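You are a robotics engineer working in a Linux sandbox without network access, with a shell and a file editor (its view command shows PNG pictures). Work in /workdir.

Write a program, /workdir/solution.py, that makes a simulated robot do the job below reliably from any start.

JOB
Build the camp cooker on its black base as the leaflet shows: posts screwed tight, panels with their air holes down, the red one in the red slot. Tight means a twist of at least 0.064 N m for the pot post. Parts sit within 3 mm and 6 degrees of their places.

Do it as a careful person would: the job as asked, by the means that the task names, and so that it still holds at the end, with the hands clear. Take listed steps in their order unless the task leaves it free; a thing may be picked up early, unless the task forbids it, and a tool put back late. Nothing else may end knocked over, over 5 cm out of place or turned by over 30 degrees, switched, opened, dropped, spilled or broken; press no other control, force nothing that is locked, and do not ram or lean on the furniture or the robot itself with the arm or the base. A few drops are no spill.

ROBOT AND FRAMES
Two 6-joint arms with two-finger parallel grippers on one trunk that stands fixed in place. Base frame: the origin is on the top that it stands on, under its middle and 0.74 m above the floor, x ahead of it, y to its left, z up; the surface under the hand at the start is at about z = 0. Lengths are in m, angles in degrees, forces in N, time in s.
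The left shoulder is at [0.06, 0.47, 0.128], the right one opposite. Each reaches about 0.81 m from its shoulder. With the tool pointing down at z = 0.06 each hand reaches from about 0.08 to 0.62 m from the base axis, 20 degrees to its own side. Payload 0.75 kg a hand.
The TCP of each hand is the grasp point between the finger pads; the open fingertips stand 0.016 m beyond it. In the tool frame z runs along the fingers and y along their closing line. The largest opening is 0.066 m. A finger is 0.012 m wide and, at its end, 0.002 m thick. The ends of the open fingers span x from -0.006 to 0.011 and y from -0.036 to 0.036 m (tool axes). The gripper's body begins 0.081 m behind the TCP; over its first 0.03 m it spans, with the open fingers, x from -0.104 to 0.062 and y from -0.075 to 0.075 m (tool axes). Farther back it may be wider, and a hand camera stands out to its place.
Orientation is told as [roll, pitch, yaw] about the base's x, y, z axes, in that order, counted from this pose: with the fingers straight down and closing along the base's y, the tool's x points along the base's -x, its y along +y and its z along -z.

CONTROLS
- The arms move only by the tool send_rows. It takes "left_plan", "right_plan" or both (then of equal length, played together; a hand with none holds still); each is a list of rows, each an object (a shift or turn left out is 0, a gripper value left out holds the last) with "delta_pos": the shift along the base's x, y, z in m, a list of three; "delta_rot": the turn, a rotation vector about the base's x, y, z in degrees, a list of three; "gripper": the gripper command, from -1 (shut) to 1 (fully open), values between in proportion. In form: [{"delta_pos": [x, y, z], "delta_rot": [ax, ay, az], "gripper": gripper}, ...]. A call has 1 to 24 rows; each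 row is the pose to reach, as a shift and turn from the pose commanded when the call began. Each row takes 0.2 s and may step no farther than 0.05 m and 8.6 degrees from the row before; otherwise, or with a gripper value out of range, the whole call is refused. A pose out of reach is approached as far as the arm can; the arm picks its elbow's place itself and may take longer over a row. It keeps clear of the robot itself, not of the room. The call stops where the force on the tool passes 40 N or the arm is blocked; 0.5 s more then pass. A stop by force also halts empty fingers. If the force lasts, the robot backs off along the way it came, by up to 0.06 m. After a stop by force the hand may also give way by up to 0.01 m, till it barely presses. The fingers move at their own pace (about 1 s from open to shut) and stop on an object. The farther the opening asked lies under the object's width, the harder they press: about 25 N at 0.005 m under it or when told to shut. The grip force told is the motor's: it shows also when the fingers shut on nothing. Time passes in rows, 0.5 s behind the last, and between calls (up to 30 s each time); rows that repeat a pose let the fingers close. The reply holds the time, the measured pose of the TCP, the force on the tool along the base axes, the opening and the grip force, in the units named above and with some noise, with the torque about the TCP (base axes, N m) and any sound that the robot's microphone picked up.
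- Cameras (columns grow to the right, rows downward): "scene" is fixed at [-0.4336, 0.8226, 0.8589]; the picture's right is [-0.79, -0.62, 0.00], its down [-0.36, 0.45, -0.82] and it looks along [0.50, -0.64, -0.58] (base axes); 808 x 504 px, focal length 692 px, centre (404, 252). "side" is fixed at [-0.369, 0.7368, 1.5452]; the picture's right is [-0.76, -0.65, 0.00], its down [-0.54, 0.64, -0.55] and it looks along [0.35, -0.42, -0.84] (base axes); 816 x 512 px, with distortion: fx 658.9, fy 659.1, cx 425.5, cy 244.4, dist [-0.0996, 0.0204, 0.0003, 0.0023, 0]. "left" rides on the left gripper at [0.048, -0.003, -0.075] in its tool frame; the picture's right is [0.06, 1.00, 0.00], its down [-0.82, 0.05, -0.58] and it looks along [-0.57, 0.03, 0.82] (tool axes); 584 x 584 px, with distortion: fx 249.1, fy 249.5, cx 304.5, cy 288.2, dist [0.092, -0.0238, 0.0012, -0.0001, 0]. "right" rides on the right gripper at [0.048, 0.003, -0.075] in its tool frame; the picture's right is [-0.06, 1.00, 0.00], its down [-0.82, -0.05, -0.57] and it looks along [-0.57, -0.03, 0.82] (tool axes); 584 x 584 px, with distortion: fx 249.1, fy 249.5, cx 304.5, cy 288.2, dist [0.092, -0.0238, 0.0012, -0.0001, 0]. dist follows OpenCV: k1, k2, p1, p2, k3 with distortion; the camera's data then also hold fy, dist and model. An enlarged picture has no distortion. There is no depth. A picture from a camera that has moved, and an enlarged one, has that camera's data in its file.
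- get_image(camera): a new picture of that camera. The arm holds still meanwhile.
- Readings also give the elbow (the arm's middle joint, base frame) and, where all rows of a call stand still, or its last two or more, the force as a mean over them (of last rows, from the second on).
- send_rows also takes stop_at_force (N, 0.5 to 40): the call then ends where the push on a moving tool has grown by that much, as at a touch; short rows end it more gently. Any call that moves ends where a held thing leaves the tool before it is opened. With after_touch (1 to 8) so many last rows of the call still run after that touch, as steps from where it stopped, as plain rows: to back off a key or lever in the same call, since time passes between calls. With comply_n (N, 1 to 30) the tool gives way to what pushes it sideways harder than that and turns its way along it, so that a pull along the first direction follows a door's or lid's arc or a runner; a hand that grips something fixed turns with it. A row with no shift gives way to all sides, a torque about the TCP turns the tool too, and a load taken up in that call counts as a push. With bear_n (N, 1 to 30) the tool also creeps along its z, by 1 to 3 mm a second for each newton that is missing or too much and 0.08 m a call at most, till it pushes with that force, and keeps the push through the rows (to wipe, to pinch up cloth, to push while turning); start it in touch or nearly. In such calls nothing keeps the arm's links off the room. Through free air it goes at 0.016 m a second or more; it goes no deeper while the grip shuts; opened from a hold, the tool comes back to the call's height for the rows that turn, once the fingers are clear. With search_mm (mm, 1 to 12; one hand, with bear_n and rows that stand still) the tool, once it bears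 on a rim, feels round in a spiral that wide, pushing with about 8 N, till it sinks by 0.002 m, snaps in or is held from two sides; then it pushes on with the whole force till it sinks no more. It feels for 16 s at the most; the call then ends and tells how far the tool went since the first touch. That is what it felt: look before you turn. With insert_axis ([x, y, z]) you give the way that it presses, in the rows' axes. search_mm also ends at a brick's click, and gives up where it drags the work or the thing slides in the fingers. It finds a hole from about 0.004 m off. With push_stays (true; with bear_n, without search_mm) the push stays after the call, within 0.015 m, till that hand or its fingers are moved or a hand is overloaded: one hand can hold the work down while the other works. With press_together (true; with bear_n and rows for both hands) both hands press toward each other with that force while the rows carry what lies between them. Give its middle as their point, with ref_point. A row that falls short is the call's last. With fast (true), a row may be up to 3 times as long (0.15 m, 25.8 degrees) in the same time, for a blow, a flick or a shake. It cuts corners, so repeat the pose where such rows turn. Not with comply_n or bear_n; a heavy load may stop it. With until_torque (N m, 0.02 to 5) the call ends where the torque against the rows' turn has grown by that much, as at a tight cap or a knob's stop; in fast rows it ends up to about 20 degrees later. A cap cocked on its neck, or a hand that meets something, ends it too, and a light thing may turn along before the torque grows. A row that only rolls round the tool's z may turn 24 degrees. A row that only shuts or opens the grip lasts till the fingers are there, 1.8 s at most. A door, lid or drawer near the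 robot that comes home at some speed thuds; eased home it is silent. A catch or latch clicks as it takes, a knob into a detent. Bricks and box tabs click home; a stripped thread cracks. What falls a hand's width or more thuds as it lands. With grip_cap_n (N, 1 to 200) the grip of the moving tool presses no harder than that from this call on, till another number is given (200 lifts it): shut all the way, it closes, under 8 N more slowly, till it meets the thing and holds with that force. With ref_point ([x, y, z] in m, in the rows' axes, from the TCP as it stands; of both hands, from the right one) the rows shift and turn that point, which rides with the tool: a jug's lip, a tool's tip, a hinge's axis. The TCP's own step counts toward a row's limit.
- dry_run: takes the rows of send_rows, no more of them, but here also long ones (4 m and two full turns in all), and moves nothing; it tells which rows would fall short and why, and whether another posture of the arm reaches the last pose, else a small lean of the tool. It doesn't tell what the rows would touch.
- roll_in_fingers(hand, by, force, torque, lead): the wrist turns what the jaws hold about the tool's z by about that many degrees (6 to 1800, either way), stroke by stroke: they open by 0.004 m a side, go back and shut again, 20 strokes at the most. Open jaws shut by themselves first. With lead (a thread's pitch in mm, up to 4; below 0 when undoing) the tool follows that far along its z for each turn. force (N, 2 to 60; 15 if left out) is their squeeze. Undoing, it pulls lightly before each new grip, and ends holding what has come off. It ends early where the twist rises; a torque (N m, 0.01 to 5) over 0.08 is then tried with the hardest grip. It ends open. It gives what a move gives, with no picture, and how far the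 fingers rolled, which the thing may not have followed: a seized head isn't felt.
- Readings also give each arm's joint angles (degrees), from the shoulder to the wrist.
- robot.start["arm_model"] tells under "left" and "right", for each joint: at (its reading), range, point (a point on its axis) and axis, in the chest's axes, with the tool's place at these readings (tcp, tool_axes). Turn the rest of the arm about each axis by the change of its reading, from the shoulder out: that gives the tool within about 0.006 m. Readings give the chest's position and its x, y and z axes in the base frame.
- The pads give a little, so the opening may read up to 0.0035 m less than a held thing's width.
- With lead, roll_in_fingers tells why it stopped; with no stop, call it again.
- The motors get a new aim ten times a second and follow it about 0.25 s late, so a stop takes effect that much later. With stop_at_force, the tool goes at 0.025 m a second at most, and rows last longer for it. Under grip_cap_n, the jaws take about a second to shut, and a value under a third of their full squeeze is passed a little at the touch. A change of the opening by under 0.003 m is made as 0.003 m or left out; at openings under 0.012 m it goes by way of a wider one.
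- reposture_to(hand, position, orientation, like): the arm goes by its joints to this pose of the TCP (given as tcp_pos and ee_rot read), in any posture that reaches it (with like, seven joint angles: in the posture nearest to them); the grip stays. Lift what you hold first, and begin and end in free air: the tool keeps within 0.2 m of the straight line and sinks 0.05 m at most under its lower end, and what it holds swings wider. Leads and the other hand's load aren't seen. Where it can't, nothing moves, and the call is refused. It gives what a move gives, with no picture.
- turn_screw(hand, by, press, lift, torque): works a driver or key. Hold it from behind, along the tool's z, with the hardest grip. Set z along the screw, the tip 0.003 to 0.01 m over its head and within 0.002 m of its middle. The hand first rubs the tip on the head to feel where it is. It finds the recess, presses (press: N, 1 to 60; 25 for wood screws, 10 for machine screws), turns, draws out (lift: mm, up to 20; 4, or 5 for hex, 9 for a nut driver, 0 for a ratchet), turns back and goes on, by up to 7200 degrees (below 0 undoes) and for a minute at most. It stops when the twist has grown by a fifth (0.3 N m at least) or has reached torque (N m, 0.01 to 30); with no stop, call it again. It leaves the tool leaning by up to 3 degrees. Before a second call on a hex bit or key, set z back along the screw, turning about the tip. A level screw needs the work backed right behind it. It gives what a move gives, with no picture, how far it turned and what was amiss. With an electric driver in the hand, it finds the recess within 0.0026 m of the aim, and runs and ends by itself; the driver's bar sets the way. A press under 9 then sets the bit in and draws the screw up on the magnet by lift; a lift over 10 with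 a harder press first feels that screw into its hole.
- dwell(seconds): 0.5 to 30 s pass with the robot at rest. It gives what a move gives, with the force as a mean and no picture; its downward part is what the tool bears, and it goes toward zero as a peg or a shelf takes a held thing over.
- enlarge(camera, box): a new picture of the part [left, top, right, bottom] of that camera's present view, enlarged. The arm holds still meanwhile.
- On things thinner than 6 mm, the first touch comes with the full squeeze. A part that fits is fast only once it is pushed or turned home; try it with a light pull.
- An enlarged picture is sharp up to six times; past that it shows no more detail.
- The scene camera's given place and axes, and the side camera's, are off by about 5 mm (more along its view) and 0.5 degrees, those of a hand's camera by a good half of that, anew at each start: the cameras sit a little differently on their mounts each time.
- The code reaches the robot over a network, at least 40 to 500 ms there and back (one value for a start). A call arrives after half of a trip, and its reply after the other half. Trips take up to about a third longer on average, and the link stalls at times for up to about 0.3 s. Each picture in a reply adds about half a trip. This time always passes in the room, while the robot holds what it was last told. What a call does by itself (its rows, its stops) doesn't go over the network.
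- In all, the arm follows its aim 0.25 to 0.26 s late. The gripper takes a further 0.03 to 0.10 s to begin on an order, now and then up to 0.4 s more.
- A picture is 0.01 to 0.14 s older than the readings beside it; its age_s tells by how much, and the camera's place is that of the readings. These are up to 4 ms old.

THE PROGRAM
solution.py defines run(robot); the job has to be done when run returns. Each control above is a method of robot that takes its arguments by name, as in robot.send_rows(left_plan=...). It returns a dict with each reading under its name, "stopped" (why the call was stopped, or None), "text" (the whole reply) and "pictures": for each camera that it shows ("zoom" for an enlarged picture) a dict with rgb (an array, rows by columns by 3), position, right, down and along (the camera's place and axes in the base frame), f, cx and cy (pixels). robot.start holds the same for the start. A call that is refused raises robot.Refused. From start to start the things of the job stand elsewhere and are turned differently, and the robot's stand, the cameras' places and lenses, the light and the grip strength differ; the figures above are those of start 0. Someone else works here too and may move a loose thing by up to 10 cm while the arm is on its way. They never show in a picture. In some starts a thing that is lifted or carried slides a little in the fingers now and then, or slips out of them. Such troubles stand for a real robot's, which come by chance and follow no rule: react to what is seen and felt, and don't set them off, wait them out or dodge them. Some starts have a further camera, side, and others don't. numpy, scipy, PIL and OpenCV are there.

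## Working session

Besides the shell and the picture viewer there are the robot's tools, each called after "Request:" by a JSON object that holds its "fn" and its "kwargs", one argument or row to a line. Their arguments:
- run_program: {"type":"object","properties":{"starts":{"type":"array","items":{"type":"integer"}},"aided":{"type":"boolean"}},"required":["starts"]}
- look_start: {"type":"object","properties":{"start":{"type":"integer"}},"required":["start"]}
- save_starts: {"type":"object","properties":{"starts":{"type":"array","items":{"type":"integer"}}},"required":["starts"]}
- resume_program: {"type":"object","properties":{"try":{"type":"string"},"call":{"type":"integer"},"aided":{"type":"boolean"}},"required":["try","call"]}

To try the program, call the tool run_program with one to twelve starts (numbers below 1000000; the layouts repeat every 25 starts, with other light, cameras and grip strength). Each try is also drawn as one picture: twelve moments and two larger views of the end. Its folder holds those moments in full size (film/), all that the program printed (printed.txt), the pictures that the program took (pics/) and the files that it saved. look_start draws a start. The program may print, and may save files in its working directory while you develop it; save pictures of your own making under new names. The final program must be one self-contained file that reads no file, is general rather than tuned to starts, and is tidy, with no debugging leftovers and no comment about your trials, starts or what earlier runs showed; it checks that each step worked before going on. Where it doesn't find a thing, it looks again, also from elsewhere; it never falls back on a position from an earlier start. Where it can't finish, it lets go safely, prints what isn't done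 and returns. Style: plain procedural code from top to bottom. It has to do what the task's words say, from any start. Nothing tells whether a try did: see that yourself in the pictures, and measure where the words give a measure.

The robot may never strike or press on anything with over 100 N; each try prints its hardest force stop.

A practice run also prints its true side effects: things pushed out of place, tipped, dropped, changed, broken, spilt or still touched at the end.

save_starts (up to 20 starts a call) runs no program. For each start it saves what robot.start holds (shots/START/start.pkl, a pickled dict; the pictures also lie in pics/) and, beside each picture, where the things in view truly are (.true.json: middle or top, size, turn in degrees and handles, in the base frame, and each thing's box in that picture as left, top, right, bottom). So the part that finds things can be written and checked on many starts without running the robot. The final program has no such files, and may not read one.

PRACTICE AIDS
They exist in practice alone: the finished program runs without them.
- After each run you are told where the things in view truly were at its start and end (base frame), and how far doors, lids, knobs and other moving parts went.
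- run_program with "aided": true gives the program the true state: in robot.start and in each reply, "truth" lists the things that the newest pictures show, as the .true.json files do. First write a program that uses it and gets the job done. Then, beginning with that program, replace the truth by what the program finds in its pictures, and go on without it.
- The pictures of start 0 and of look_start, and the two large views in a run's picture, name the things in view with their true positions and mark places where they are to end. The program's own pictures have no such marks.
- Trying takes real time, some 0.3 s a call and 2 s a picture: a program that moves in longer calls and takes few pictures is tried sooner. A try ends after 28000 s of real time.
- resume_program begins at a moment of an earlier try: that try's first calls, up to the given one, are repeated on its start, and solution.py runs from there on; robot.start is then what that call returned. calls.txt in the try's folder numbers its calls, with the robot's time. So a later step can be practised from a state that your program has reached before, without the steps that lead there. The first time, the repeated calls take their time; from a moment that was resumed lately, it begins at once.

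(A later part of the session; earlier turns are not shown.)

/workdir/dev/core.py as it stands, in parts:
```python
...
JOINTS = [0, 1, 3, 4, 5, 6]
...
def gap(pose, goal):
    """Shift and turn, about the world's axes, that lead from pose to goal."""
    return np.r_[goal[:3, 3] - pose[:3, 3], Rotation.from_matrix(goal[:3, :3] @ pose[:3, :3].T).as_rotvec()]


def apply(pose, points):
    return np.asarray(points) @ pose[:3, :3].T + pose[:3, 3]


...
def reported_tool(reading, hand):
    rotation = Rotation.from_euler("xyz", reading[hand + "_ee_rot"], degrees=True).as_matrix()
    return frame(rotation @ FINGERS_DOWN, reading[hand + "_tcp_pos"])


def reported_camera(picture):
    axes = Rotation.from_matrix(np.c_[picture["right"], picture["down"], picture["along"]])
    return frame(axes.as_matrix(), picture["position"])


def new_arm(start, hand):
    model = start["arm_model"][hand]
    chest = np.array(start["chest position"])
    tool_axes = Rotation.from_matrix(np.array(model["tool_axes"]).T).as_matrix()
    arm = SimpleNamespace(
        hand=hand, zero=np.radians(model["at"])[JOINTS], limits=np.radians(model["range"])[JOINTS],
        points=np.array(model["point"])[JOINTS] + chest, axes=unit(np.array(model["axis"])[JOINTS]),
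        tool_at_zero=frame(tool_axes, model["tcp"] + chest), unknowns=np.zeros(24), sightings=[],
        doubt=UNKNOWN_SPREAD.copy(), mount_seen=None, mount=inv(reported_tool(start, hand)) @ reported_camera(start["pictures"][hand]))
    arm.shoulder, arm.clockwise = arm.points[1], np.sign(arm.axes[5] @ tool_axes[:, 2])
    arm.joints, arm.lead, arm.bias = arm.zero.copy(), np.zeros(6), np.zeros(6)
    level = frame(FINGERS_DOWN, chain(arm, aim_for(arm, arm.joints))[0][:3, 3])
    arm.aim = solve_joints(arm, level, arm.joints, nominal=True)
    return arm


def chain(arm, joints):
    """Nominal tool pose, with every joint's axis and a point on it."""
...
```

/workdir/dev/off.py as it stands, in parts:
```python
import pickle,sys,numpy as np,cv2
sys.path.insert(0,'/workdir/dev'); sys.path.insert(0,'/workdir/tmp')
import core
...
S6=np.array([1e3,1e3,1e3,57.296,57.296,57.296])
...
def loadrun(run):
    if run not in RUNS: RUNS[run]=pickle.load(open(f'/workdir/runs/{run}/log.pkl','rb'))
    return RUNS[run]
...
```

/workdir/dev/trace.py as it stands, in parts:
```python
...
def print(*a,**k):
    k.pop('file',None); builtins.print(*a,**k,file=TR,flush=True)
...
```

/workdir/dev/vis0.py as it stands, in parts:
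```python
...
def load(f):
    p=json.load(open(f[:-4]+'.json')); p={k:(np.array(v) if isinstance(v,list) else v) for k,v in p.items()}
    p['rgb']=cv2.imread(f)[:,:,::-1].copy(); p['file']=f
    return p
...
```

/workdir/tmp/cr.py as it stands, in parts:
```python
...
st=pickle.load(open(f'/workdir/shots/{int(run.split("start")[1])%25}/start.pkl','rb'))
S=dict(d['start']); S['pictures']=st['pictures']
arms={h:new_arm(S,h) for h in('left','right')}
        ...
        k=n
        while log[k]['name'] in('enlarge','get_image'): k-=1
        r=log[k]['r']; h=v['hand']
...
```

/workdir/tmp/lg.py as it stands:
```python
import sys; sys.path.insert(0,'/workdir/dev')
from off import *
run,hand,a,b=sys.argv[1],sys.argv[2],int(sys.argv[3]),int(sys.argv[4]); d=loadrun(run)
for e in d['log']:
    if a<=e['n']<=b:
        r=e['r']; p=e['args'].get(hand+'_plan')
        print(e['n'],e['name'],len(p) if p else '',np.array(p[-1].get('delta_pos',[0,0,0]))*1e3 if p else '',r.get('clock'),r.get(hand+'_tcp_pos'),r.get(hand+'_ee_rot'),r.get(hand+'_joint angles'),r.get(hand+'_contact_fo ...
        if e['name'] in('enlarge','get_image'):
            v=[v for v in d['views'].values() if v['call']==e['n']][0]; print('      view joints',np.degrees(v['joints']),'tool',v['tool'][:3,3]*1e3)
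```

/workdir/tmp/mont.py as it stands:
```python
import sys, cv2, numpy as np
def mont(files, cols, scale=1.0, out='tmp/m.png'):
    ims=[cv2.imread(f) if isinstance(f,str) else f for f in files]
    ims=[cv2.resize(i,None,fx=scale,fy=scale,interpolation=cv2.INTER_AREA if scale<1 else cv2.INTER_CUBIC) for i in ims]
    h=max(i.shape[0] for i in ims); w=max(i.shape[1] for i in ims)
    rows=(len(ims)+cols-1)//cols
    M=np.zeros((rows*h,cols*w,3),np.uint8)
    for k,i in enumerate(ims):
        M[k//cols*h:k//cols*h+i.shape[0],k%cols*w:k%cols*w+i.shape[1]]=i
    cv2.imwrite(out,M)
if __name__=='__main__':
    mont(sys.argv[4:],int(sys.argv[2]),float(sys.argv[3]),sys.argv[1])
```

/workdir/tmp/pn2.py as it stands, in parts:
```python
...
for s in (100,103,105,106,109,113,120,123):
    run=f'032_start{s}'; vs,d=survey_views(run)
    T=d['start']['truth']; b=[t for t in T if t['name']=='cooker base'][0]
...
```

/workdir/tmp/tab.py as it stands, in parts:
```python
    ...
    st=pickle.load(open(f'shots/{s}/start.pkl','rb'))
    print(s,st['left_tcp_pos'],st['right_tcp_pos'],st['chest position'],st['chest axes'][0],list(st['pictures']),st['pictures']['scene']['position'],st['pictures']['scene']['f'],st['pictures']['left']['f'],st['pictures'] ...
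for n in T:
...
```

```bash
cd /workdir && ls runs/032_start106 | grep -v "^v[0-9]" | tr '\n' ' '; ls runs/032_start106/pics | head -5; cat > tmp/cr2.py <<'E'
import sys; sys.path.insert(0,'/workdir/dev')
from off import *
for s in (100,103,105,106,109,113,120,123):
  run=f'032_start{s}'; d=loadrun(run)
  st=pickle.load(open(f'/workdir/shots/{s%25}/start.pkl','rb'))
  S=dict(d['start']); S['pictures']=st['pictures']
  arms={h:new_arm(S,h) for h in('left','right')}
  log={e['n']:e for e in d['log']}
  for h in arms:
    A=[];B=[];Q=[];A2=[];B2=[]
    for i,v in d['views'].items():
        n=v['call']
        if n>0 and v['hand']==h:
            k=n
            while log[k]['name'] in('enlarge','get_image'): k-=1
            r=log[k]['r']; T=reported_tool(r,h); g=gap(T,chain(arms[h],v['joints'])[0])*S6
            A.append(np.c_[np.eye(3),T[:3,:3]]); B.append(g[:3]); B2.append(g[3:])
            Q.append(np.degrees(v['joints'])-np.array(r[h+'_joint angles'])[JOINTS])
    A=np.concatenate(A);B=np.concatenate(B);B2=np.concatenate(B2)
    x=np.linalg.lstsq(A,B,rcond=None)[0]; y=np.linalg.lstsq(A,B2,rcond=None)[0]
    print(s,h,len(Q),'raw rms',np.sqrt((B.reshape(-1,3)**2).mean(0)),'world',x[:3],'tool',x[3:],'res',(B-A@x).reshape(-1,3).std(0),'| rot',y,'res',(B2-A@y).reshape(-1,3).std(0))
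E
python3 tmp/cr2.py; python3 - <<'E'
import pickle
d=pickle.load(open('/workdir/runs/032_start106/log.pkl','rb'))
print([e for e in d['log'] if e['name']=='get_image'][2]); print([e for e in d['log'] if e['name']=='enlarge'][2])
E
```

```text
calls.txt ck_00.pkl ck_01.pkl ck_02.pkl ck_03.pkl ck_04.pkl ck_05.pkl ck_06.pkl ck_07.pkl ck_08.pkl ck_09.pkl ck_10.pkl ck_11.pkl ck_12.pkl ck_13.pkl ck_14.pkl ck_15.pkl film film.png log.pkl pics printed.txt solution.py trace.txt 000_left.json
000_left.png
000_right.json
000_right.png
000_scene.json
100 left 81 raw rms [0.76 0.67 0.2 ] world [-0.2   0.75 -0.16] tool [-0.21 -0.93 -0.12] res [0.17 0.16 0.18] | rot [ 0.1   0.02  0.02  0.09 -0.06  0.01] res [0.03 0.03 0.04]
100 right 125 raw rms [0.43 0.69 0.24] world [-0.32  0.81 -0.67] tool [-0.06 -0.61 -0.76] res [0.19 0.22 0.23] | rot [ 0.09  0.02 -0.05  0.06 -0.02 -0.03] res [0.04 0.04 0.09]
103 left 88 raw rms [0.64 0.72 0.26] world [-0.26  0.78 -0.25] tool [-0.25 -0.65 -0.27] res [0.17 0.16 0.25] | rot [-0.04  0.01  0.05 -0.02 -0.07  0.07] res [0.03 0.03 0.03]
103 right 161 raw rms [0.52 1.15 0.27] world [-0.36  0.8  -0.92] tool [-0.45 -0.79 -0.98] res [0.17 0.17 0.26] | rot [-0.03  0.    0.07 -0.09  0.02  0.07] res [0.04 0.03 0.07]
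105 left 35 raw rms [0.41 0.87 0.44] world [ 0.64  0.43 -0.34] tool [ 0.72 -0.58 -0.58] res [0.24 0.25 0.39] | rot [ 0.04 -0.04  0.04  0.08  0.07  0.03] res [0.06 0.04 0.05]
105 right 33 raw rms [0.79 0.91 0.44] world [ 0.55  0.59 -0.94] tool [ 0.51 -0.62 -0.8 ] res [0.31 0.25 0.38] | rot [ 0.04 -0.04  0.1  -0.    0.1  -0.01] res [0.08 0.05 0.16]
106 left 82 raw rms [0.93 0.5  0.43] world [-0.9   0.29 -0.21] tool [-0.96 -0.21  0.08] res [0.18 0.14 0.22] | rot [-0.    0.02 -0.   -0.01 -0.06  0.01] res [0.04 0.03 0.04]
106 right 243 raw rms [1.25 1.25 0.32] world [-0.94  0.17 -1.07] tool [-1.27 -0.06 -1.28] res [0.17 0.16 0.22] | rot [ 0.01  0.02 -0.04 -0.03 -0.03 -0.09] res [0.04 0.04 0.07]
109 left 22 raw rms [0.46 0.69 0.42] world [0.65 0.54 0.03] tool [ 0.58 -0.79 -0.06] res [0.23 0.2  0.37] | rot [ 0.   -0.05  0.09  0.08  0.01  0.09] res [0.06 0.03 0.05]
109 right 27 raw rms [0.96 0.45 0.22] world [ 0.6   0.61 -0.82] tool [ 0.25 -0.72 -0.79] res [0.16 0.2  0.19] | rot [ 0.03 -0.02  0.02  0.04  0.03  0.07] res [0.05 0.03 0.05]
113 left 136 raw rms [0.55 0.89 0.52] world [-0.51 -0.8  -0.21] tool [-0.66  0.76 -0.33] res [0.23 0.24 0.48] | rot [-0.01 -0.04 -0.08 -0.03  0.06 -0.09] res [0.06 0.06 0.09]
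113 right 107 raw rms [0.78 0.83 0.37] world [-0.41 -0.95 -0.92] tool [-0.34  0.71 -1.04] res [0.21 0.24 0.35] | rot [-0.01 -0.03 -0.05  0.02 -0.01 -0.03] res [0.07 0.05 0.11]
120 left 45 raw rms [0.65 0.92 0.41] world [ 0.47  0.71 -0.36] tool [ 0.47 -0.95 -0.06] res [0.16 0.2  0.25] | rot [-0.01 -0.04 -0.05  0.05  0.06 -0.06] res [0.04 0.04 0.04]
120 right 116 raw rms [0.72 0.68 0.52] world [ 0.38  0.7  -0.96] tool [ 0.29 -0.83 -0.89] res [0.25 0.2  0.5 ] | rot [-0.   -0.05 -0.03  0.02  0.05 -0.05] res [0.05 0.04 0.12]
123 left 90 raw rms [0.44 0.82 0.48] world [-0.02  0.81 -0.37] tool [-0.   -0.59 -0.08] res [0.21 0.2  0.38] | rot [-0.    0.08  0.01 -0.   -0.04 -0.03] res [0.05 0.05 0.04]
123 right 114 raw rms [0.64 0.88 0.39] world [-0.09  0.88 -0.91] tool [-0.31 -0.77 -0.81] res [0.19 0.27 0.36] | rot [-0.    0.07  0.04 -0.04 -0.05 -0.01] res [0.06 0.05 0.13]
{'n': 29, 'name': 'get_image', 'args': {'camera': 'right'}, 'r': {'stopped': None, 'text': 'taken', 'taken': '', 'truth': [{'name': 'priming pan', 'centre': [0.178, -0.029, 0.015], 'size': [0.067, 0.067, 0.016], 'yaw': -57.0, 'tilt': 14, 'foot_top_z': [-0.004, 0.035]}, {'name': 'red can stove', 'centre': [0.409, -0.221, 0.032], 'size': [0.058, 0.058, 0.045], 'yaw': -108.0, 'tilt': 0, 'foot_top_z': [0.009, 0.054]}, {'name': 'copper filler cover', 'centre': [0.34, -0.22, 0.018], 'size': [0.037, 0.037, 0.017], 'yaw': -90.0, 'tilt': 0, 'foot_top_z': [0.009, 0.026]}, {'name': 'pot ring', 'centre': [0.229, -0.395, 0.02], 'size': [0.112, 0.112, 0.022], 'yaw': -68.0, 'tilt': 0, 'foot_top_z': [0.009, 0.031]}, {'name': 'blue brew pot', 'centre': [0.41, -0.359, 0.044], 'size': [0.111, 0.082, 0.07], 'yaw': -90.0, 'tilt': 0, 'foot_top_z': [0.009, 0.079]}, {'name': 'blue brew lid', 'centre': [0.249, 0.339, 0.024], 'size': [0.086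, 0.086, 0.03], 'yaw': -126.0, 'tilt': 0, 'foot_top_z': [0.009, 0.039]}, {'name': 'low windscreen panel', 'centre': [0.4, 0.1, 0.032], 'size': [0.076, 0.002, 0.045], 'yaw': 0.0, 'tilt': 0, 'foot_top_z': [0.009, 0.054]}, {'name': 'tall windscreen panel', 'centre': [0.4, 0.148, 0.052], 'size': [0.076, 0.002, 0.085], 'yaw': 0.0, 'tilt': 3, 'foot_top_z': [0.009, 0.094]}, {'name': 'tall windscreen panel', 'centre': [0.4, 0.193, 0.052], 'size': [0.076, 0.002, 0.085], 'yaw': 0.0, 'tilt': 3, 'foot_top_z': [0.009, 0.094]}, {'name': 'tall windscreen panel', 'centre': [0.4, 0.238, 0.052], 'size': [0.076, 0.002, 0.085], 'yaw': 0.0, 'tilt': 3, 'foot_top_z': [0.009, 0.094]}, {'name': 'tall windscreen panel', 'centre': [0.4, 0.283, 0.052], 'size': [0.076, 0.002, 0.085], 'yaw': 0.0, 'tilt': 3, 'foot_top_z': [0.009, 0.094]}, {'name': 'tall windscreen panel', 'centre': [0.4, 0.328, 0.052], 'size': [0.076, 0.002, 0.085], 'yaw': 0.0, 'tilt': 3, 'foot_top_z': [0.009, 0.094]}, {'name': 'pot post', 'centre': [0.265, 0.095, 0.051], 'size': [0.015, 0.015, 0.083], 'yaw': -90.0, 'tilt': 0, 'foot_top_z': [0.009, 0.092]}, {'name': 'pot post', 'centre': [0.265, 0.15, 0.051], 'size': [0.015, 0.015, 0.083], 'yaw': -90.0, 'tilt': 0, 'foot_top_z': [0.009, 0.092]}, {'name': 'pot post', 'centre': [0.265, 0.205, 0.051], 'size': [0.015, 0.015, 0.083], 'yaw': -90.0, 'tilt': 0, 'foot_top_z': [0.009, 0.092]}, {'name': 'cooker base', 'centre': [0.335, -0.055, 0.02], 'size': [0.208, 0.18, 0.022], 'yaw': -90.0, 'tilt': 0, 'foot_top_z': [0.009, 0.031]}]}}
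{'n': 11, 'name': 'enlarge', 'args': {'camera': 'right', 'box': [128.71072844135432, 0.0, 485.2534021748924, 356.5426737335381]}, 'r': {'stopped': None, 'text': '1.71 times; it has an f, cx and cy of its own', '1.71 times; it has an f, cx and cy of its own': '', 'truth': [{'name': 'priming pan', 'centre': [0.178, -0.029, 0.015], 'size': [0.067, 0.067, 0.016], 'yaw': -57.0, 'tilt': 14, 'foot_top_z': [-0.004, 0.035]}, {'name': 'red can stove', 'centre': [0.409, -0.221, 0.032], 'size': [0.058, 0.058, 0.045], 'yaw': -108.0, 'tilt': 0, 'foot_top_z': [0.009, 0.054]}, {'name': 'copper filler cover', 'centre': [0.34, -0.22, 0.018], 'size': [0.037, 0.037, 0.017], 'yaw': -90.0, 'tilt': 0, 'foot_top_z': [0.009, 0.026]}, {'name': 'pot ring', 'centre': [0.229, -0.395, 0.02], 'size': [0.112, 0.112, 0.022], 'yaw': -68.0, 'tilt': 0, 'foot_top_z': [0.009, 0.031]}, {'name': 'blue brew pot', 'centre': [0.41, -0.359, 0.044], 'size': [0.111, 0.082, 0.07], 'yaw': -90.0, 'tilt': 0, 'foot_top_z': [0.009, 0.079]}, {'name': 'blue brew lid', 'centre': [0.249, 0.339, 0.024], 'size': [0.086, 0.086, 0.03], 'yaw': -126.0, 'tilt': 0, 'foot_top_z': [0.009, 0.039]}, {'name': 'low windscreen panel', 'centre': [0.4, 0.1, 0.032], 'size': [0.076, 0.002, 0.045], 'yaw': 0.0, 'tilt': 0, 'foot_top_z': [0.009, 0.054]}, {'name': 'tall windscreen panel', 'centre': [0.4, 0.148, 0.052], 'size': [0.076, 0.002, 0.085], 'yaw': 0.0, 'tilt': 3, 'foot_top_z': [0.009, 0.094]}, {'name': 'tall windscreen panel', 'centre': [0.4, 0.193, 0.052], 'size': [0.076, 0.002, 0.085], 'yaw': 0.0, 'tilt': 3, 'foot_top_z': [0.009, 0.094]}, {'name': 'tall windscreen panel', 'centre': [0.4, 0.238, 0.052], 'size': [0.076, 0.002, 0.085], 'yaw': 0.0, 'tilt': 3, 'foot_top_z': [0.009, 0.094]}, {'name': 'tall windscreen panel', 'centre': [0.4, 0.283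, 0.052], 'size': [0.076, 0.002, 0.085], 'yaw': 0.0, 'tilt': 3, 'foot_top_z': [0.009, 0.094]}, {'name': 'tall windscreen panel', 'centre': [0.4, 0.328, 0.052], 'size': [0.076, 0.002, 0.085], 'yaw': 0.0, 'tilt': 3, 'foot_top_z': [0.009, 0.094]}, {'name': 'pot post', 'centre': [0.265, 0.095, 0.051], 'size': [0.015, 0.015, 0.083], 'yaw': -90.0, 'tilt': 0, 'foot_top_z': [0.009, 0.092]}, {'name': 'pot post', 'centre': [0.265, 0.15, 0.051], 'size': [0.015, 0.015, 0.083], 'yaw': -90.0, 'tilt': 0, 'foot_top_z': [0.009, 0.092]}, {'name': 'pot post', 'centre': [0.265, 0.205, 0.051], 'size': [0.015, 0.015, 0.083], 'yaw': -90.0, 'tilt': 0, 'foot_top_z': [0.009, 0.092]}, {'name': 'cooker base', 'centre': [0.335, -0.055, 0.02], 'size': [0.208, 0.18, 0.022], 'yaw': -90.0, 'tilt': 0, 'foot_top_z': [0.009, 0.031]}]}}
```

```bash
cd /workdir && cat > tmp/cr3.py <<'E'
import sys; sys.path.insert(0,'/workdir/dev')
from off import *
import json
for s in (100,103,105,106,109,113,120,123):
  run=f'032_start{s}'; d=loadrun(run); S=d['start']
  for h in('left','right'):
    m=S['arm_model'][h]; c=json.load(open(f'/workdir/runs/{run}/pics/000_{h}.json'))
    T=reported_tool(S,h)
    print(s,h,'model-reading',(np.array(m['tcp'])+S['chest position']-S[h+'_tcp_pos'])*1e3,'chest',S['chest position'],S['chest axes'][0],'cam in tool',apply(inv(T),c['position'])*1e3, m['tcp'],c['position'])
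print(S['arm_model']['left']); print(c)
E
python3 tmp/cr3.py
```

```text
100 left model-reading [0.1 0.1 0.3] chest [0.0001, 0.0, 0.1283] [1.0, 0.0, 0.0] cam in tool [ 47.74  -2.07 -75.08] [0.3262, 0.1337, 0.0929] [0.2795, 0.1306, 0.2966]
100 right model-reading [ 0.2 -0.1  0.2] chest [0.0001, 0.0, 0.1283] [1.0, 0.0, 0.0] cam in tool [ 47.61   3.36 -74.4 ] [0.3189, -0.1494, 0.0934] [0.2722, -0.1451, 0.2965]
103 left model-reading [-0.1  0.2  0. ] chest [-0.0001, 0.0002, 0.128] [1.0, 0.0, 0.0] cam in tool [ 47.7   -2.17 -75.07] [0.327, 0.1339, 0.1149] [0.2802, 0.1308, 0.3185]
103 right model-reading [-0.3  0.2 -0. ] chest [-0.0001, 0.0002, 0.128] [1.0, 0.0, 0.0] cam in tool [ 48.02   3.73 -74.2 ] [0.2982, -0.1902, 0.1657] [0.2514, -0.1856, 0.3685]
105 left model-reading [-0.1 -0.1 -0.1] chest [-0.0001, -0.0, 0.1281] [1.0, 0.0004, 0.0] cam in tool [ 47.04  -2.41 -74.7 ] [0.3076, 0.1752, 0.1501] [0.2616, 0.1718, 0.3536]
105 right model-reading [-0.2 -0.1  0.1] chest [-0.0001, -0.0, 0.1281] [1.0, 0.0004, 0.0] cam in tool [ 47.27   3.64 -74.39] [0.3362, -0.1021, 0.0921] [0.2899, -0.0976, 0.295]
106 left model-reading [-0.1 -0.1  0.2] chest [-0.0001, 0.0001, 0.1281] [1.0, 0.0004, 0.0] cam in tool [ 48.44  -2.68 -75.28] [0.3143, 0.1619, 0.0935] [0.2669, 0.1584, 0.2973]
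106 right model-reading [-0.4  0.   0.1] chest [-0.0001, 0.0001, 0.1281] [1.0, 0.0004, 0.0] cam in tool [ 48.81   3.01 -74.07] [0.3134, -0.1613, 0.0935] [0.2659, -0.1577, 0.2962]
109 left model-reading [-0.3  0.1  0.1] chest [-0.0002, 0.0, 0.128] [1.0, 0.0004, 0.0] cam in tool [ 47.07  -2.2  -75.07] [0.277, 0.0815, 0.141] [0.2308, 0.078, 0.3444]
109 right model-reading [-0.3  0.   0. ] chest [-0.0002, 0.0, 0.128] [1.0, 0.0004, 0.0] cam in tool [ 47.39   3.64 -74.5 ] [0.3316, -0.1206, 0.0927] [0.2852, -0.1159, 0.2957]
113 left model-reading [-0.2 -0.1  0. ] chest [-0.0001, -0.0, 0.128] [1.0, 0.0004, 0.0] cam in tool [ 48.26  -3.56 -74.92] [0.3145, 0.1618, 0.1233] [0.2675, 0.1572, 0.3269]
113 right model-reading [-0.1  0.  -0.1] chest [-0.0001, -0.0, 0.128] [1.0, 0.0004, 0.0] cam in tool [ 48.48   2.15 -73.66] [0.3346, -0.1078, 0.0925] [0.287, -0.1047, 0.2948]
120 left model-reading [0.1 0.  0.2] chest [-0.0, -0.0, 0.128] [1.0, 0.0, 0.0] cam in tool [ 47.14  -2.06 -75.19] [0.3342, 0.1142, 0.0927] [0.288, 0.1112, 0.2963]
120 right model-reading [-0.1  0.1 -0.2] chest [-0.0, -0.0, 0.128] [1.0, 0.0, 0.0] cam in tool [ 47.31   3.73 -74.32] [0.3197, -0.148, 0.0932] [0.2735, -0.1434, 0.2963]
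123 left model-reading [-0.1 -0.2  0.3] chest [-0.0001, 0.0001, 0.1281] [1.0, 0.0004, 0.0] cam in tool [ 47.55  -2.2  -75.29] [0.3191, 0.152, 0.0934] [0.2726, 0.149, 0.2971]
123 right model-reading [-0.1 -0.1  0. ] chest [-0.0001, 0.0001, 0.1281] [1.0, 0.0004, 0.0] cam in tool [ 47.77   3.71 -74.4 ] [0.2699, -0.0995, 0.1483] [0.223, -0.0947, 0.3513]
{'at': [50.81, 10.76, 0.0, 77.43, 0.05, 93.01, 50.61], 'range': [[-175.0, 175.0], [-104.0, 70.0], [0.0, 0.0], [2.0, 178.0], [-175.0, 175.0], [-105.0, 126.0], [-175.0, 175.0]], 'point': [[0.06, 0.47, -0.048], [0.06, 0.47, 0.0], [0.06, 0.47, 0.0], [0.1324, 0.3813, 0.2836], [0.2587, 0.2263, 0.29], [0.3218, 0.1489, 0.2931], [0.3204, 0.1505, 0.1884]], 'axis': [[0.0, 0.0, -1.0], [0.775, 0.632, 0.0], [0.0, 0.0, 0.0], [0.775, 0.632, 0.0], [-0.6316, 0.7746, -0.0316], [0.775, 0.6319, -0.0009], [0.0139, -0.0157, 0.9998]], 'slides': [False, False, False, False, False, False, False], 'tcp': [0.3191, 0.152, 0.0934], 'tool_axes': [[-0.9999, 0.0026, 0.0132], [0.0028, 0.9999, 0.0156], [-0.0131, 0.0157, -0.9998]]}
{'position': [0.223, -0.0947, 0.3513], 'right': [0.0506, 0.9985, -0.019], 'down': [0.8246, -0.0311, 0.565], 'along': [0.5636, -0.0442, -0.8249], 'f': 249.1, 'cx': 304.5, 'cy': 288.2, 'fy': 249.5, 'dist': [0.092, -0.0238, 0.0012, -0.0001, 0], 'model': 'radial', 'age_s': 0.097}
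```

```bash
cd /workdir && awk '/^== tightening the post at 0/{p=1} p' runs/032_start105/trace.txt | grep -v "examine" | cut -c1-170 | head -48; awk '/^== tightening the post at 0/{p=1} /^== tightening the post at 120/{p=0} p' runs/032_start113/trace.txt | grep -v "fit\|grip " | cut -c1-170 | head -40
```

```text
== tightening the post at 0 degrees c189 t381
   grip   c190 t383 30 -> 30.0 0.0N
      fit114 c192 v[64] base share 0.98 n 312 at [337.42  -1.27   8.49] tilt 0.1 d [ 0.09  0.01 -0.32  0.08 -0.06  0.02]
      fit115 c193 v[65] post share 0.90 n 94 at [384.57  -1.15  21.87] tilt 0.2 d [ 0.03  0.06 -0.24 -0.06 -0.    0.  ]
   off_seat beside 0.3 above -0.6 tilt 0.2
 seated True c193 t386
   TRUTH post [-0.0 0.0 0.5] yaw -74.0 tilt 0 base [0.335, -0.005, 0.02] -90.0 panels []
   creep  c195 t391 off [0.6 0.8 1.2 0.1 0.3 0.2] z 87.6 F [-3.7 -5.6 -1.0]
   grip   c196 t393 30 -> 30.0 0.1N
   roll   c197 t395 to -155 at -154 off [-1.3 -1.2 -0.9 3.6 -2.4 0.1] open 30.0 F [2.5 4.5 -0.5] Mz 0.01
      fit116 c198 v[66] base share 0.94 n 255 at [338.59  -0.81   9.12] tilt 0.2 d [ 0.07 -0.12  0.16 -0.16 -0.   -0.02]
   settle c200 t398 off [4.1 6.3 0.3 2.1 -1.7 0.3] z 87.3 F [-2.7 -4.9 -1.1]
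   grip   c201 t400 0 -> 11.9 25.8N
   roll   c202 t405 to 155 at 154 off [7.5 6.8 -0.9 2.9 0.2 -1.0] open 10.2 F [8.5 9.2 -1.7] Mz 0.04
   grip   c203 t408 30 -> 30.4 0.0N
   roll   c204 t412 to -155 at -154 off [5.4 4.0 -3.5 0.9 -0.9 -0.0] open 30.4 F [3.8 5.4 0.1] Mz -0.05
      fit117 c205 v[67] base share 0.46 n 112 at [340.57   1.68   8.97] tilt 0.2 d [ 0.04  0.23 -0.73 -0.17  0.04  0.87]
   settle c207 t415 off [0.6 1.9 1.2 0.6 -0.3 0.2] z 88.3 F [-3.3 -4.5 -1.5]
   grip   c208 t416 0 -> 14.2 25.7N
   roll   c209 t422 to 155 at 154 off [9.5 -9.3 0.4 -0.3 2.1 -1.9] open 14.2 F [-0.3 -4.5 2.3] Mz 0.06
   grip   c210 t424 30 -> 30.4 0.3N
   roll   c211 t428 to -155 at -154 off [1.2 -1.0 -0.1 -0.1 -0.1 0.0] open 30.4 F [3.6 4.4 0.2] Mz -0.06
      fit118 c212 v[68] base share 0.43 n 119 at [340.46  -0.73   8.97] tilt 0.1 d [-0.11  0.09 -0.48 -0.14  0.02  0.81]
   settle c213 t429 off [0.8 -1.2 0.5 -0.0 0.1 0.1] z 87.7 F [0.4 -0.6 -1.9]
   grip   c214 t431 0 -> 14.2 26.2N
   roll   c215 t437 to 155 at 154 off [9.1 -10.5 0.1 -0.3 2.2 -2.0] open 14.2 F [1.2 -3.6 1.2] Mz 0.05
   grip   c216 t439 30 -> 30.4 1.4N
   roll   c217 t442 to -155 at -154 off [2.9 0.5 -0.8 -0.1 -0.1 -0.0] open 30.4 F [2.7 3.7 0.5] Mz -0.07
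      fit119 c218 v[69] base share 0.43 n 117 at [341.28  -0.66   8.83] tilt 0.2 d [-0.09  0.28 -0.56 -0.16  0.01  0.  ]
   settle c220 t445 off [0.9 -0.8 -1.0 -0.1 0.1 0.1] z 86.2 F [5.3 4.2 0.6]
   grip   c221 t447 0 -> 14.2 25.9N
   roll   c222 t453 to 155 at 154 off [7.9 -11.8 -1.5 -0.6 2.1 -1.9] open 14.2 F [2.3 -4.1 0.4] Mz 0.04
   grip   c223 t454 30 -> 30.7 1.0N
   roll   c224 t458 to -155 at -154 off [-11.4 0.5 1.3 -0.9 0.8 1.0] open 31.0 F [-4.1 -2.9 2.5] Mz -0.26
      fit120 c225 v[70] base share 0.41 n 119 at [340.05  -1.15   9.03] tilt 0.1 d [ 0.09 -0.18  0.29 -0.14 -0.01  0.15]
   settle c227 t461 off [-8.8 2.6 1.7 -0.2 0.5 0.7] z 88.8 F [-11.6 -11.2 2.9]
   grip   c228 t463 0 -> 0.0 20.5N
STOPPED at 4 tightening the post at 0 degrees c228 t463 Lost('the post is not in the fingers')
Traceback (most recent call last):
  File "solution.py", line 1646, in body
    print('==',STEPS[k][0],now()); STEPS[k][1](*STEPS[k][2:]); k+=1; checkpoint('%02d'%k,k=k)
                                   ~~~~~~~~~~~^^^^^^^^^^^^^^^
  File "solution.py", line 1497, in screw_post
    screw(next(part for part in cell.parts if part.seat is not None and np.allclose(part.seat, stud(angle))))
    ~~~~~^^^^^^^^^^^^^^^^^^^^^^^^^^^^^^^^^^^^^^^^^^^^^^^^^^^^^^^^^^^^^^^^^^^^^^^^^^^^^^^^^^^^^^^^^^^^^^^^^^^^
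  File "solution.py", line 1382, in screw
    grip_post(arm, part, -STROKE / 2)
    ~~~~~~~~~^^^^^^^^^^^^^^^^^^^^^^^^
== tightening the post at 0 degrees c249 t514
   off_seat beside 0.3 above 0.3 tilt 0.1
 seated True c253 t521
   TRUTH post [-0.0 0.0 0.5] yaw -72.0 tilt 0 base [0.334, -0.006, 0.02] -90.0 panels []
   creep  c255 t528 off [-0.8 -1.8 3.6 0.4 -0.1 0.4] z 90.5 F [-0.5 -0.9 0.5]
   roll   c257 t533 to -155 at -154 off [2.5 -2.0 -4.9 -2.9 -0.7 0.5] open 30.0 F [3.8 5.3 1.2] Mz 0.0
   settle c260 t537 off [-0.9 -2.6 0.3 -1.0 -0.2 -0.1] z 87.4 F [2.8 5.6 0.1]
   roll   c262 t543 to 155 at 155 off [-0.2 -2.2 -0.3 0.3 -0.5 -0.1] open 14.0 F [1.4 1.1 -4.5] Mz 0.03
   roll   c264 t549 to -155 at -154 off [1.9 -3.3 0.2 -0.0 0.3 -0.3] open 30.0 F [3.7 5.1 0.0] Mz 0.01
   settle c266 t551 off [-0.9 -0.8 -0.3 -0.1 0.3 0.1] z 86.7 F [0.9 -0.1 -0.1]
   roll   c268 t558 to 155 at 155 off [-0.4 -1.6 -0.6 0.4 -0.9 0.0] open 14.0 F [0.7 0.3 -3.6] Mz 0.04
   roll   c270 t564 to -155 at -154 off [1.6 -1.2 -0.3 -0.0 0.0 -0.0] open 30.0 F [4.2 5.0 0.4] Mz -0.01
   settle c273 t568 off [-1.1 -2.1 -5.9 -0.6 0.4 0.1] z 81.2 F [1.8 2.2 1.3]
   roll   c275 t574 to 155 at 154 off [0.9 -3.0 -6.5 -0.3 -0.3 -0.2] open 14.0 F [1.2 1.6 -7.9] Mz 0.06
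   roll   c277 t580 to -155 at -155 off [3.7 -0.3 5.2 0.5 -0.4 -0.2] open 30.0 F [4.1 4.6 0.0] Mz -0.04
   settle c280 t584 off [-0.9 -0.1 -3.6 -0.4 0.2 0.3] z 83.3 F [0.8 1.7 0.1]
   roll   c282 t590 to 155 at 155 off [-0.1 -2.5 -4.5 0.0 -0.4 -0.1] open 14.0 F [1.6 1.9 -4.7] Mz 0.05
   roll   c284 t596 to -155 at -155 off [2.4 -2.1 -1.0 0.0 0.4 -0.3] open 30.0 F [3.3 4.9 0.8] Mz -0.06
   settle c287 t599 off [-1.6 0.8 1.5 -0.1 -0.0 0.3] z 88.3 F [1.1 0.5 -1.2]
   roll   c289 t606 to 155 at 155 off [-0.4 -1.4 3.1 0.7 -1.1 0.0] open 13.9 F [1.0 1.2 0.9] Mz 0.02
   roll   c291 t612 to -155 at -155 off [3.4 -1.8 4.4 0.2 -0.3 -0.2] open 29.9 F [1.0 1.7 0.0] Mz -0.02
   settle c294 t615 off [0.2 1.9 5.5 0.4 -0.5 0.1] z 92.4 F [-0.7 0.0 -0.5]
   [296 send_rows] stopped in row 4 (right hand): the torque grew by the amount asked; the commanded pose is now the measured one []
   roll   c296 t619 to 155 at -105 off [-2.0 2.2 6.1 0.8 0.9 0.2] open 14.0 F [0.7 2.8 5.7] Mz -0.14
   roll   c298 t623 to -25 at -25 off [3.5 -3.4 -1.3 -2.5 -0.6 0.2] open 30.0 F [-3.1 -5.7 -1.9] Mz 0.05
   settle c301 t627 off [-2.3 -3.0 0.3 -0.8 0.2 0.2] z 87.2 F [4.0 6.0 0.3]
   roll   c303 t634 to 25 at 24 off [-3.8 -1.9 0.7 -1.2 1.5 -0.1] open 13.9 F [-2.0 -0.6 -1.8] Mz 0.17
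   creep  c305 t638 off [-0.6 0.8 -5.3 -1.0 1.5 0.4] z 129.5 F [-1.4 -1.9 1.1]
   off_seat beside 0.2 above -0.3 tilt 0.0
 seated True c307 t638
   TRUTH post [0.0 0.6 0.5] yaw 154.0 tilt 0 base [0.335, -0.009, 0.02] -92.0 panels []
## checkpoint 05 at call 307 clock 638.4
```

```bash
cd /workdir && python3 tmp/lg.py 032_start105 right 191 204 | cut -c1-200;  python3 tmp/lg.py 032_start113 right 254 268 | cut -c1-200; python3 - <<'E'
import pickle,glob,numpy as np
for f in sorted(glob.glob('/workdir/runs/032*/log.pkl')):
    d=pickle.load(open(f,'rb'))
    for h in('left','right'):
        e=np.array([x['r'][h+'_joint angles'][3] for x in d['log'] if h+'_plan' in x['args']])
        print(f[-18:-8],h,np.sort(e)[:12])
E
```

```text
191 send_rows 10 [74.48 43.33  6.32] 385.8 [0.3829, -0.0006, 0.1489] [-0.4, -1.7, 53.7] [55.6, 55.4, 0.0, 15.2, -0.4, 107.7, 1.7] [-1.2, -1.6, 0.9] 0.03 None
192 enlarge   None None None None None None None
      view joints [ 55.62  55.44  15.22  -0.45 107.69   1.72] tool [384.69   4.43 147.71]
193 enlarge   None None None None None None None
      view joints [ 55.62  55.44  15.22  -0.45 107.69   1.72] tool [384.69   4.43 147.71]
194 send_rows 2 [ -4.43 -10.93 -16.6 ] 387.9 [0.3806, -0.012, 0.1218] [-0.1, -0.9, 54.9] [55.1, 46.0, 0.0, 38.6, -0.1, 94.5, 0.1] [3.7, 5.5, 2.2] 0.03 None
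195 send_rows 13 [  1.07  13.37 -42.34] 391.3 [0.3848, -0.0029, 0.0888] [0.4, 0.5, 55.3] [55.1, 51.3, 0.0, 35.0, 0.4, 94.2, -0.2] [-3.7, -5.6, -1.0] 0.03 None
196 send_rows 3 [0. 0. 0.] 392.7 [0.3848, -0.0028, 0.0888] [0.4, 0.5, 55.3] [55.1, 51.3, 0.0, 34.9, 0.4, 94.2, -0.2] [-4.3, -4.7, -0.9] 0.03 None
197 send_rows 8 [ -2.74 -10.36   6.93] 395.1 [0.3779, -0.0095, 0.0863] [-1.9, 3.5, -150.5] [55.3, 42.5, 0.0, 51.9, 0.1, 81.6, -154.3] [2.5, 4.5, -0.5] 0.03 None
198 enlarge   None None None None None None None
      view joints [  55.39   42.8    51.38    0.1    81.71 -154.51] tool [380.38  -2.95  85.69]
199 send_rows 2 [ 1.36  0.47 -7.98] 396.7 [0.3772, -0.0112, 0.0892] [-1.0, 1.9, -149.6] [55.3, 43.9, 0.0, 48.8, 0.1, 85.2, -155.1] [-3.3, -3.4, -1.4] 0.03 None
200 send_rows 2 [ 7.72  9.49 -1.75] 397.9 [0.3847, -0.0012, 0.0883] [-0.9, 2.1, -149.7] [55.3, 47.8, 0.0, 41.7, 0.0, 88.1, -155.1] [-2.7, -4.9, -1.1] 0.03 None
201 send_rows 3 [0. 0. 0.] 399.7 [0.387, -0.0024, 0.0882] [-0.8, 2.3, -150.3] [55.1, 47.8, 0.0, 41.7, -0.2, 88.1, -154.6] [-0.4, -0.5, 2.1] 0.0119 None
202 send_rows 15 [-3.9  -1.2   9.18] 405.4 [0.3905, -0.0023, 0.0871] [-1.0, 2.5, -100.0] [54.1, 49.3, 0.0, 39.1, 2.0, 89.7, 154.1] [8.5, 9.2, -1.7] 0.0102 None
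203 send_rows 3 [0. 0. 0.] 407.9 [0.3905, -0.0031, 0.0872] [-0.9, 2.2, -100.1] [54.1, 49.4, 0.0, 39.0, 1.8, 90.0, 154.2] [-3.0, -3.9, -1.1] 0.0304 None
204 send_rows 15 [ 2.09 -1.44  0.02] 411.9 [0.3861, -0.0032, 0.0846] [-0.3, 0.8, -150.7] [55.1, 49.3, 0.0, 39.5, -0.1, 90.2, -154.2] [3.8, 5.4, 0.1] 0.0304 None
254 send_rows 2 [ 0.15 -6.27 -1.41] 523.9 [0.3819, -0.0048, 0.1332] [-2.1, -2.1, 55.7] [56.1, 47.8, 0.0, 33.2, -2.1, 97.0, 0.1] [3.7, 6.0, 1.4] 0.03 None
255 send_rows 16 [ -2.99   4.74 -58.41] 528.2 [0.3825, -0.0042, 0.0904] [-2.2, -0.5, 56.5] [56.0, 48.7, 0.0, 39.6, -2.2, 91.2, -0.5] [-0.5, -0.9, 0.5] 0.03 None
256 send_rows 3 [0. 0. 0.] 529.8 [0.3824, -0.0045, 0.0888] [-2.2, -0.4, 56.5] [56.1, 48.9, 0.0, 39.6, -2.2, 91.2, -0.5] [-1.3, -1.5, 0.6] 0.03 None
257 send_rows 8 [ 0.72 -4.25  8.29] 532.6 [0.3813, -0.0075, 0.0822] [4.8, 0.3, -149.8] [56.8, 50.5, 0.0, 37.9, -4.5, 93.4, -153.6] [3.8, 5.3, 1.2] 0.03 None
258 enlarge   None None None None None None None
      view joints [  56.72   49.89   39.     -4.47   92.88 -153.97] tool [373.13  -2.56  82.4 ]
259 send_rows 2 [-1.23  0.34  2.89] 535.1 [0.3793, -0.0063, 0.0856] [3.6, 1.1, -148.7] [56.8, 48.7, 0.0, 40.6, -3.8, 91.2, -154.6] [3.8, 4.6, 0.7] 0.03 None
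260 send_rows 2 [ 0.43 -3.06  1.65] 536.6 [0.3785, -0.0086, 0.0874] [3.0, 0.8, -149.1] [56.4, 47.9, 0.0, 41.8, -3.0, 90.8, -154.6] [2.8, 5.6, 0.1] 0.03 None
261 send_rows 3 [0. 0. 0.] 538.5 [0.3776, -0.0076, 0.0874] [2.4, 0.7, -148.9] [56.4, 47.8, 0.0, 41.8, -2.5, 90.7, -154.7] [2.1, 5.8, 0.5] 0.0142 None
262 send_rows 15 [-0.92  1.78 -0.27] 543.0 [0.3812, -0.0101, 0.0867] [2.6, -0.4, -98.7] [56.0, 46.4, 0.0, 44.7, -2.6, 88.1, 154.7] [1.4, 1.1, -4.5] 0.014 None
263 send_rows 3 [0. 0. 0.] 544.8 [0.3811, -0.01, 0.087] [2.8, -0.4, -99.1] [56.0, 46.3, 0.0, 44.8, -2.7, 88.1, 155.2] [0.5, 3.0, -1.0] 0.03 None
264 send_rows 15 [ 2.12 -1.3   0.02] 549.0 [0.3814, -0.0096, 0.0872] [1.8, 0.9, -149.8] [55.8, 47.5, 0.0, 42.6, -2.1, 89.9, -154.4] [3.7, 5.1, 0.0] 0.03 None
265 enlarge   None None None None None None None
      view joints [  55.73   46.83   43.74   -2.06   89.33 -154.73] tool [373.21  -4.62  87.4 ]
266 send_rows 2 [-4.34  4.06 -9.32] 551.4 [0.3787, -0.0082, 0.0865] [1.9, 0.9, -148.9] [56.1, 47.4, 0.0, 42.8, -2.1, 89.8, -154.9] [0.9, -0.1, -0.1] 0.03 None
267 send_rows 3 [0. 0. 0.] 553.2 [0.3774, -0.0075, 0.0871] [2.1, 0.8, -148.8] [56.3, 47.4, 0.0, 42.7, -2.2, 90.0, -154.9] [-2.8, -3.3, 0.0] 0.014 None
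268 send_rows 15 [ 1.5  -1.81  9.2 ] 558.5 [0.381, -0.0106, 0.0862] [3.0, -0.3, -98.4] [56.1, 45.9, 0.0, 45.7, -2.8, 87.4, 154.5] [0.7, 0.3, -3.6] 0.014 None
2_start100 left [32.4 32.9 33.5 33.5 33.5 35.  35.1 35.2 35.6 35.9 36.1 37. ]
2_start100 right [33.6 33.9 34.1 34.1 34.2 34.5 34.6 35.2 36.4 36.4 38.3 39.5]
2_start103 left [32.9 33.8 33.8 34.6 34.7 35.2 35.9 36.4 36.4 38.1 38.3 38.8]
2_start103 right [31.2 31.6 32.6 32.6 34.9 35.  35.7 36.1 37.1 38.3 38.4 39.6]
2_start105 left [34.4 34.4 37.2 37.4 38.2 39.1 40.  40.2 44.2 46.6 46.6 49.2]
2_start105 right [15.2 33.7 34.  34.9 35.  36.4 36.7 37.5 37.5 38.1 38.2 38.2]
2_start106 left [30.6 30.6 33.1 34.3 34.5 34.5 35.4 35.5 35.6 35.8 36.1 36.2]
2_start106 right [31.8 32.1 32.7 34.7 35.1 35.6 35.8 36.  37.  37.1 37.2 38.2]
2_start109 left [35.  35.  35.1 35.3 36.3 37.9 38.  38.  39.3 39.6 40.1 40.2]
2_start109 right [31.1 31.1 31.6 32.4 34.  34.1 35.  35.4 36.3 36.7 37.6 38.8]
2_start113 left [32.9 33.3 33.4 33.7 34.4 34.9 34.9 35.4 37.7 37.8 38.5 39.8]
2_start113 right [14.1 24.  32.4 33.2 34.3 36.2 36.6 36.9 37.4 37.9 38.1 38.2]
2_start120 left [33.  34.  34.3 34.6 34.6 36.2 36.7 38.2 38.7 38.8 38.8 39.5]
2_start120 right [32.7 33.2 34.9 36.8 36.8 37.9 39.1 39.7 39.8 40.  44.8 44.8]
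2_start123 left [32.6 32.7 32.8 35.2 35.7 35.7 37.8 38.2 38.4 38.6 38.7 38.8]
2_start123 right [31.3 31.9 33.7 33.8 33.9 35.3 35.4 36.5 36.6 37.  38.8 40.5]
```

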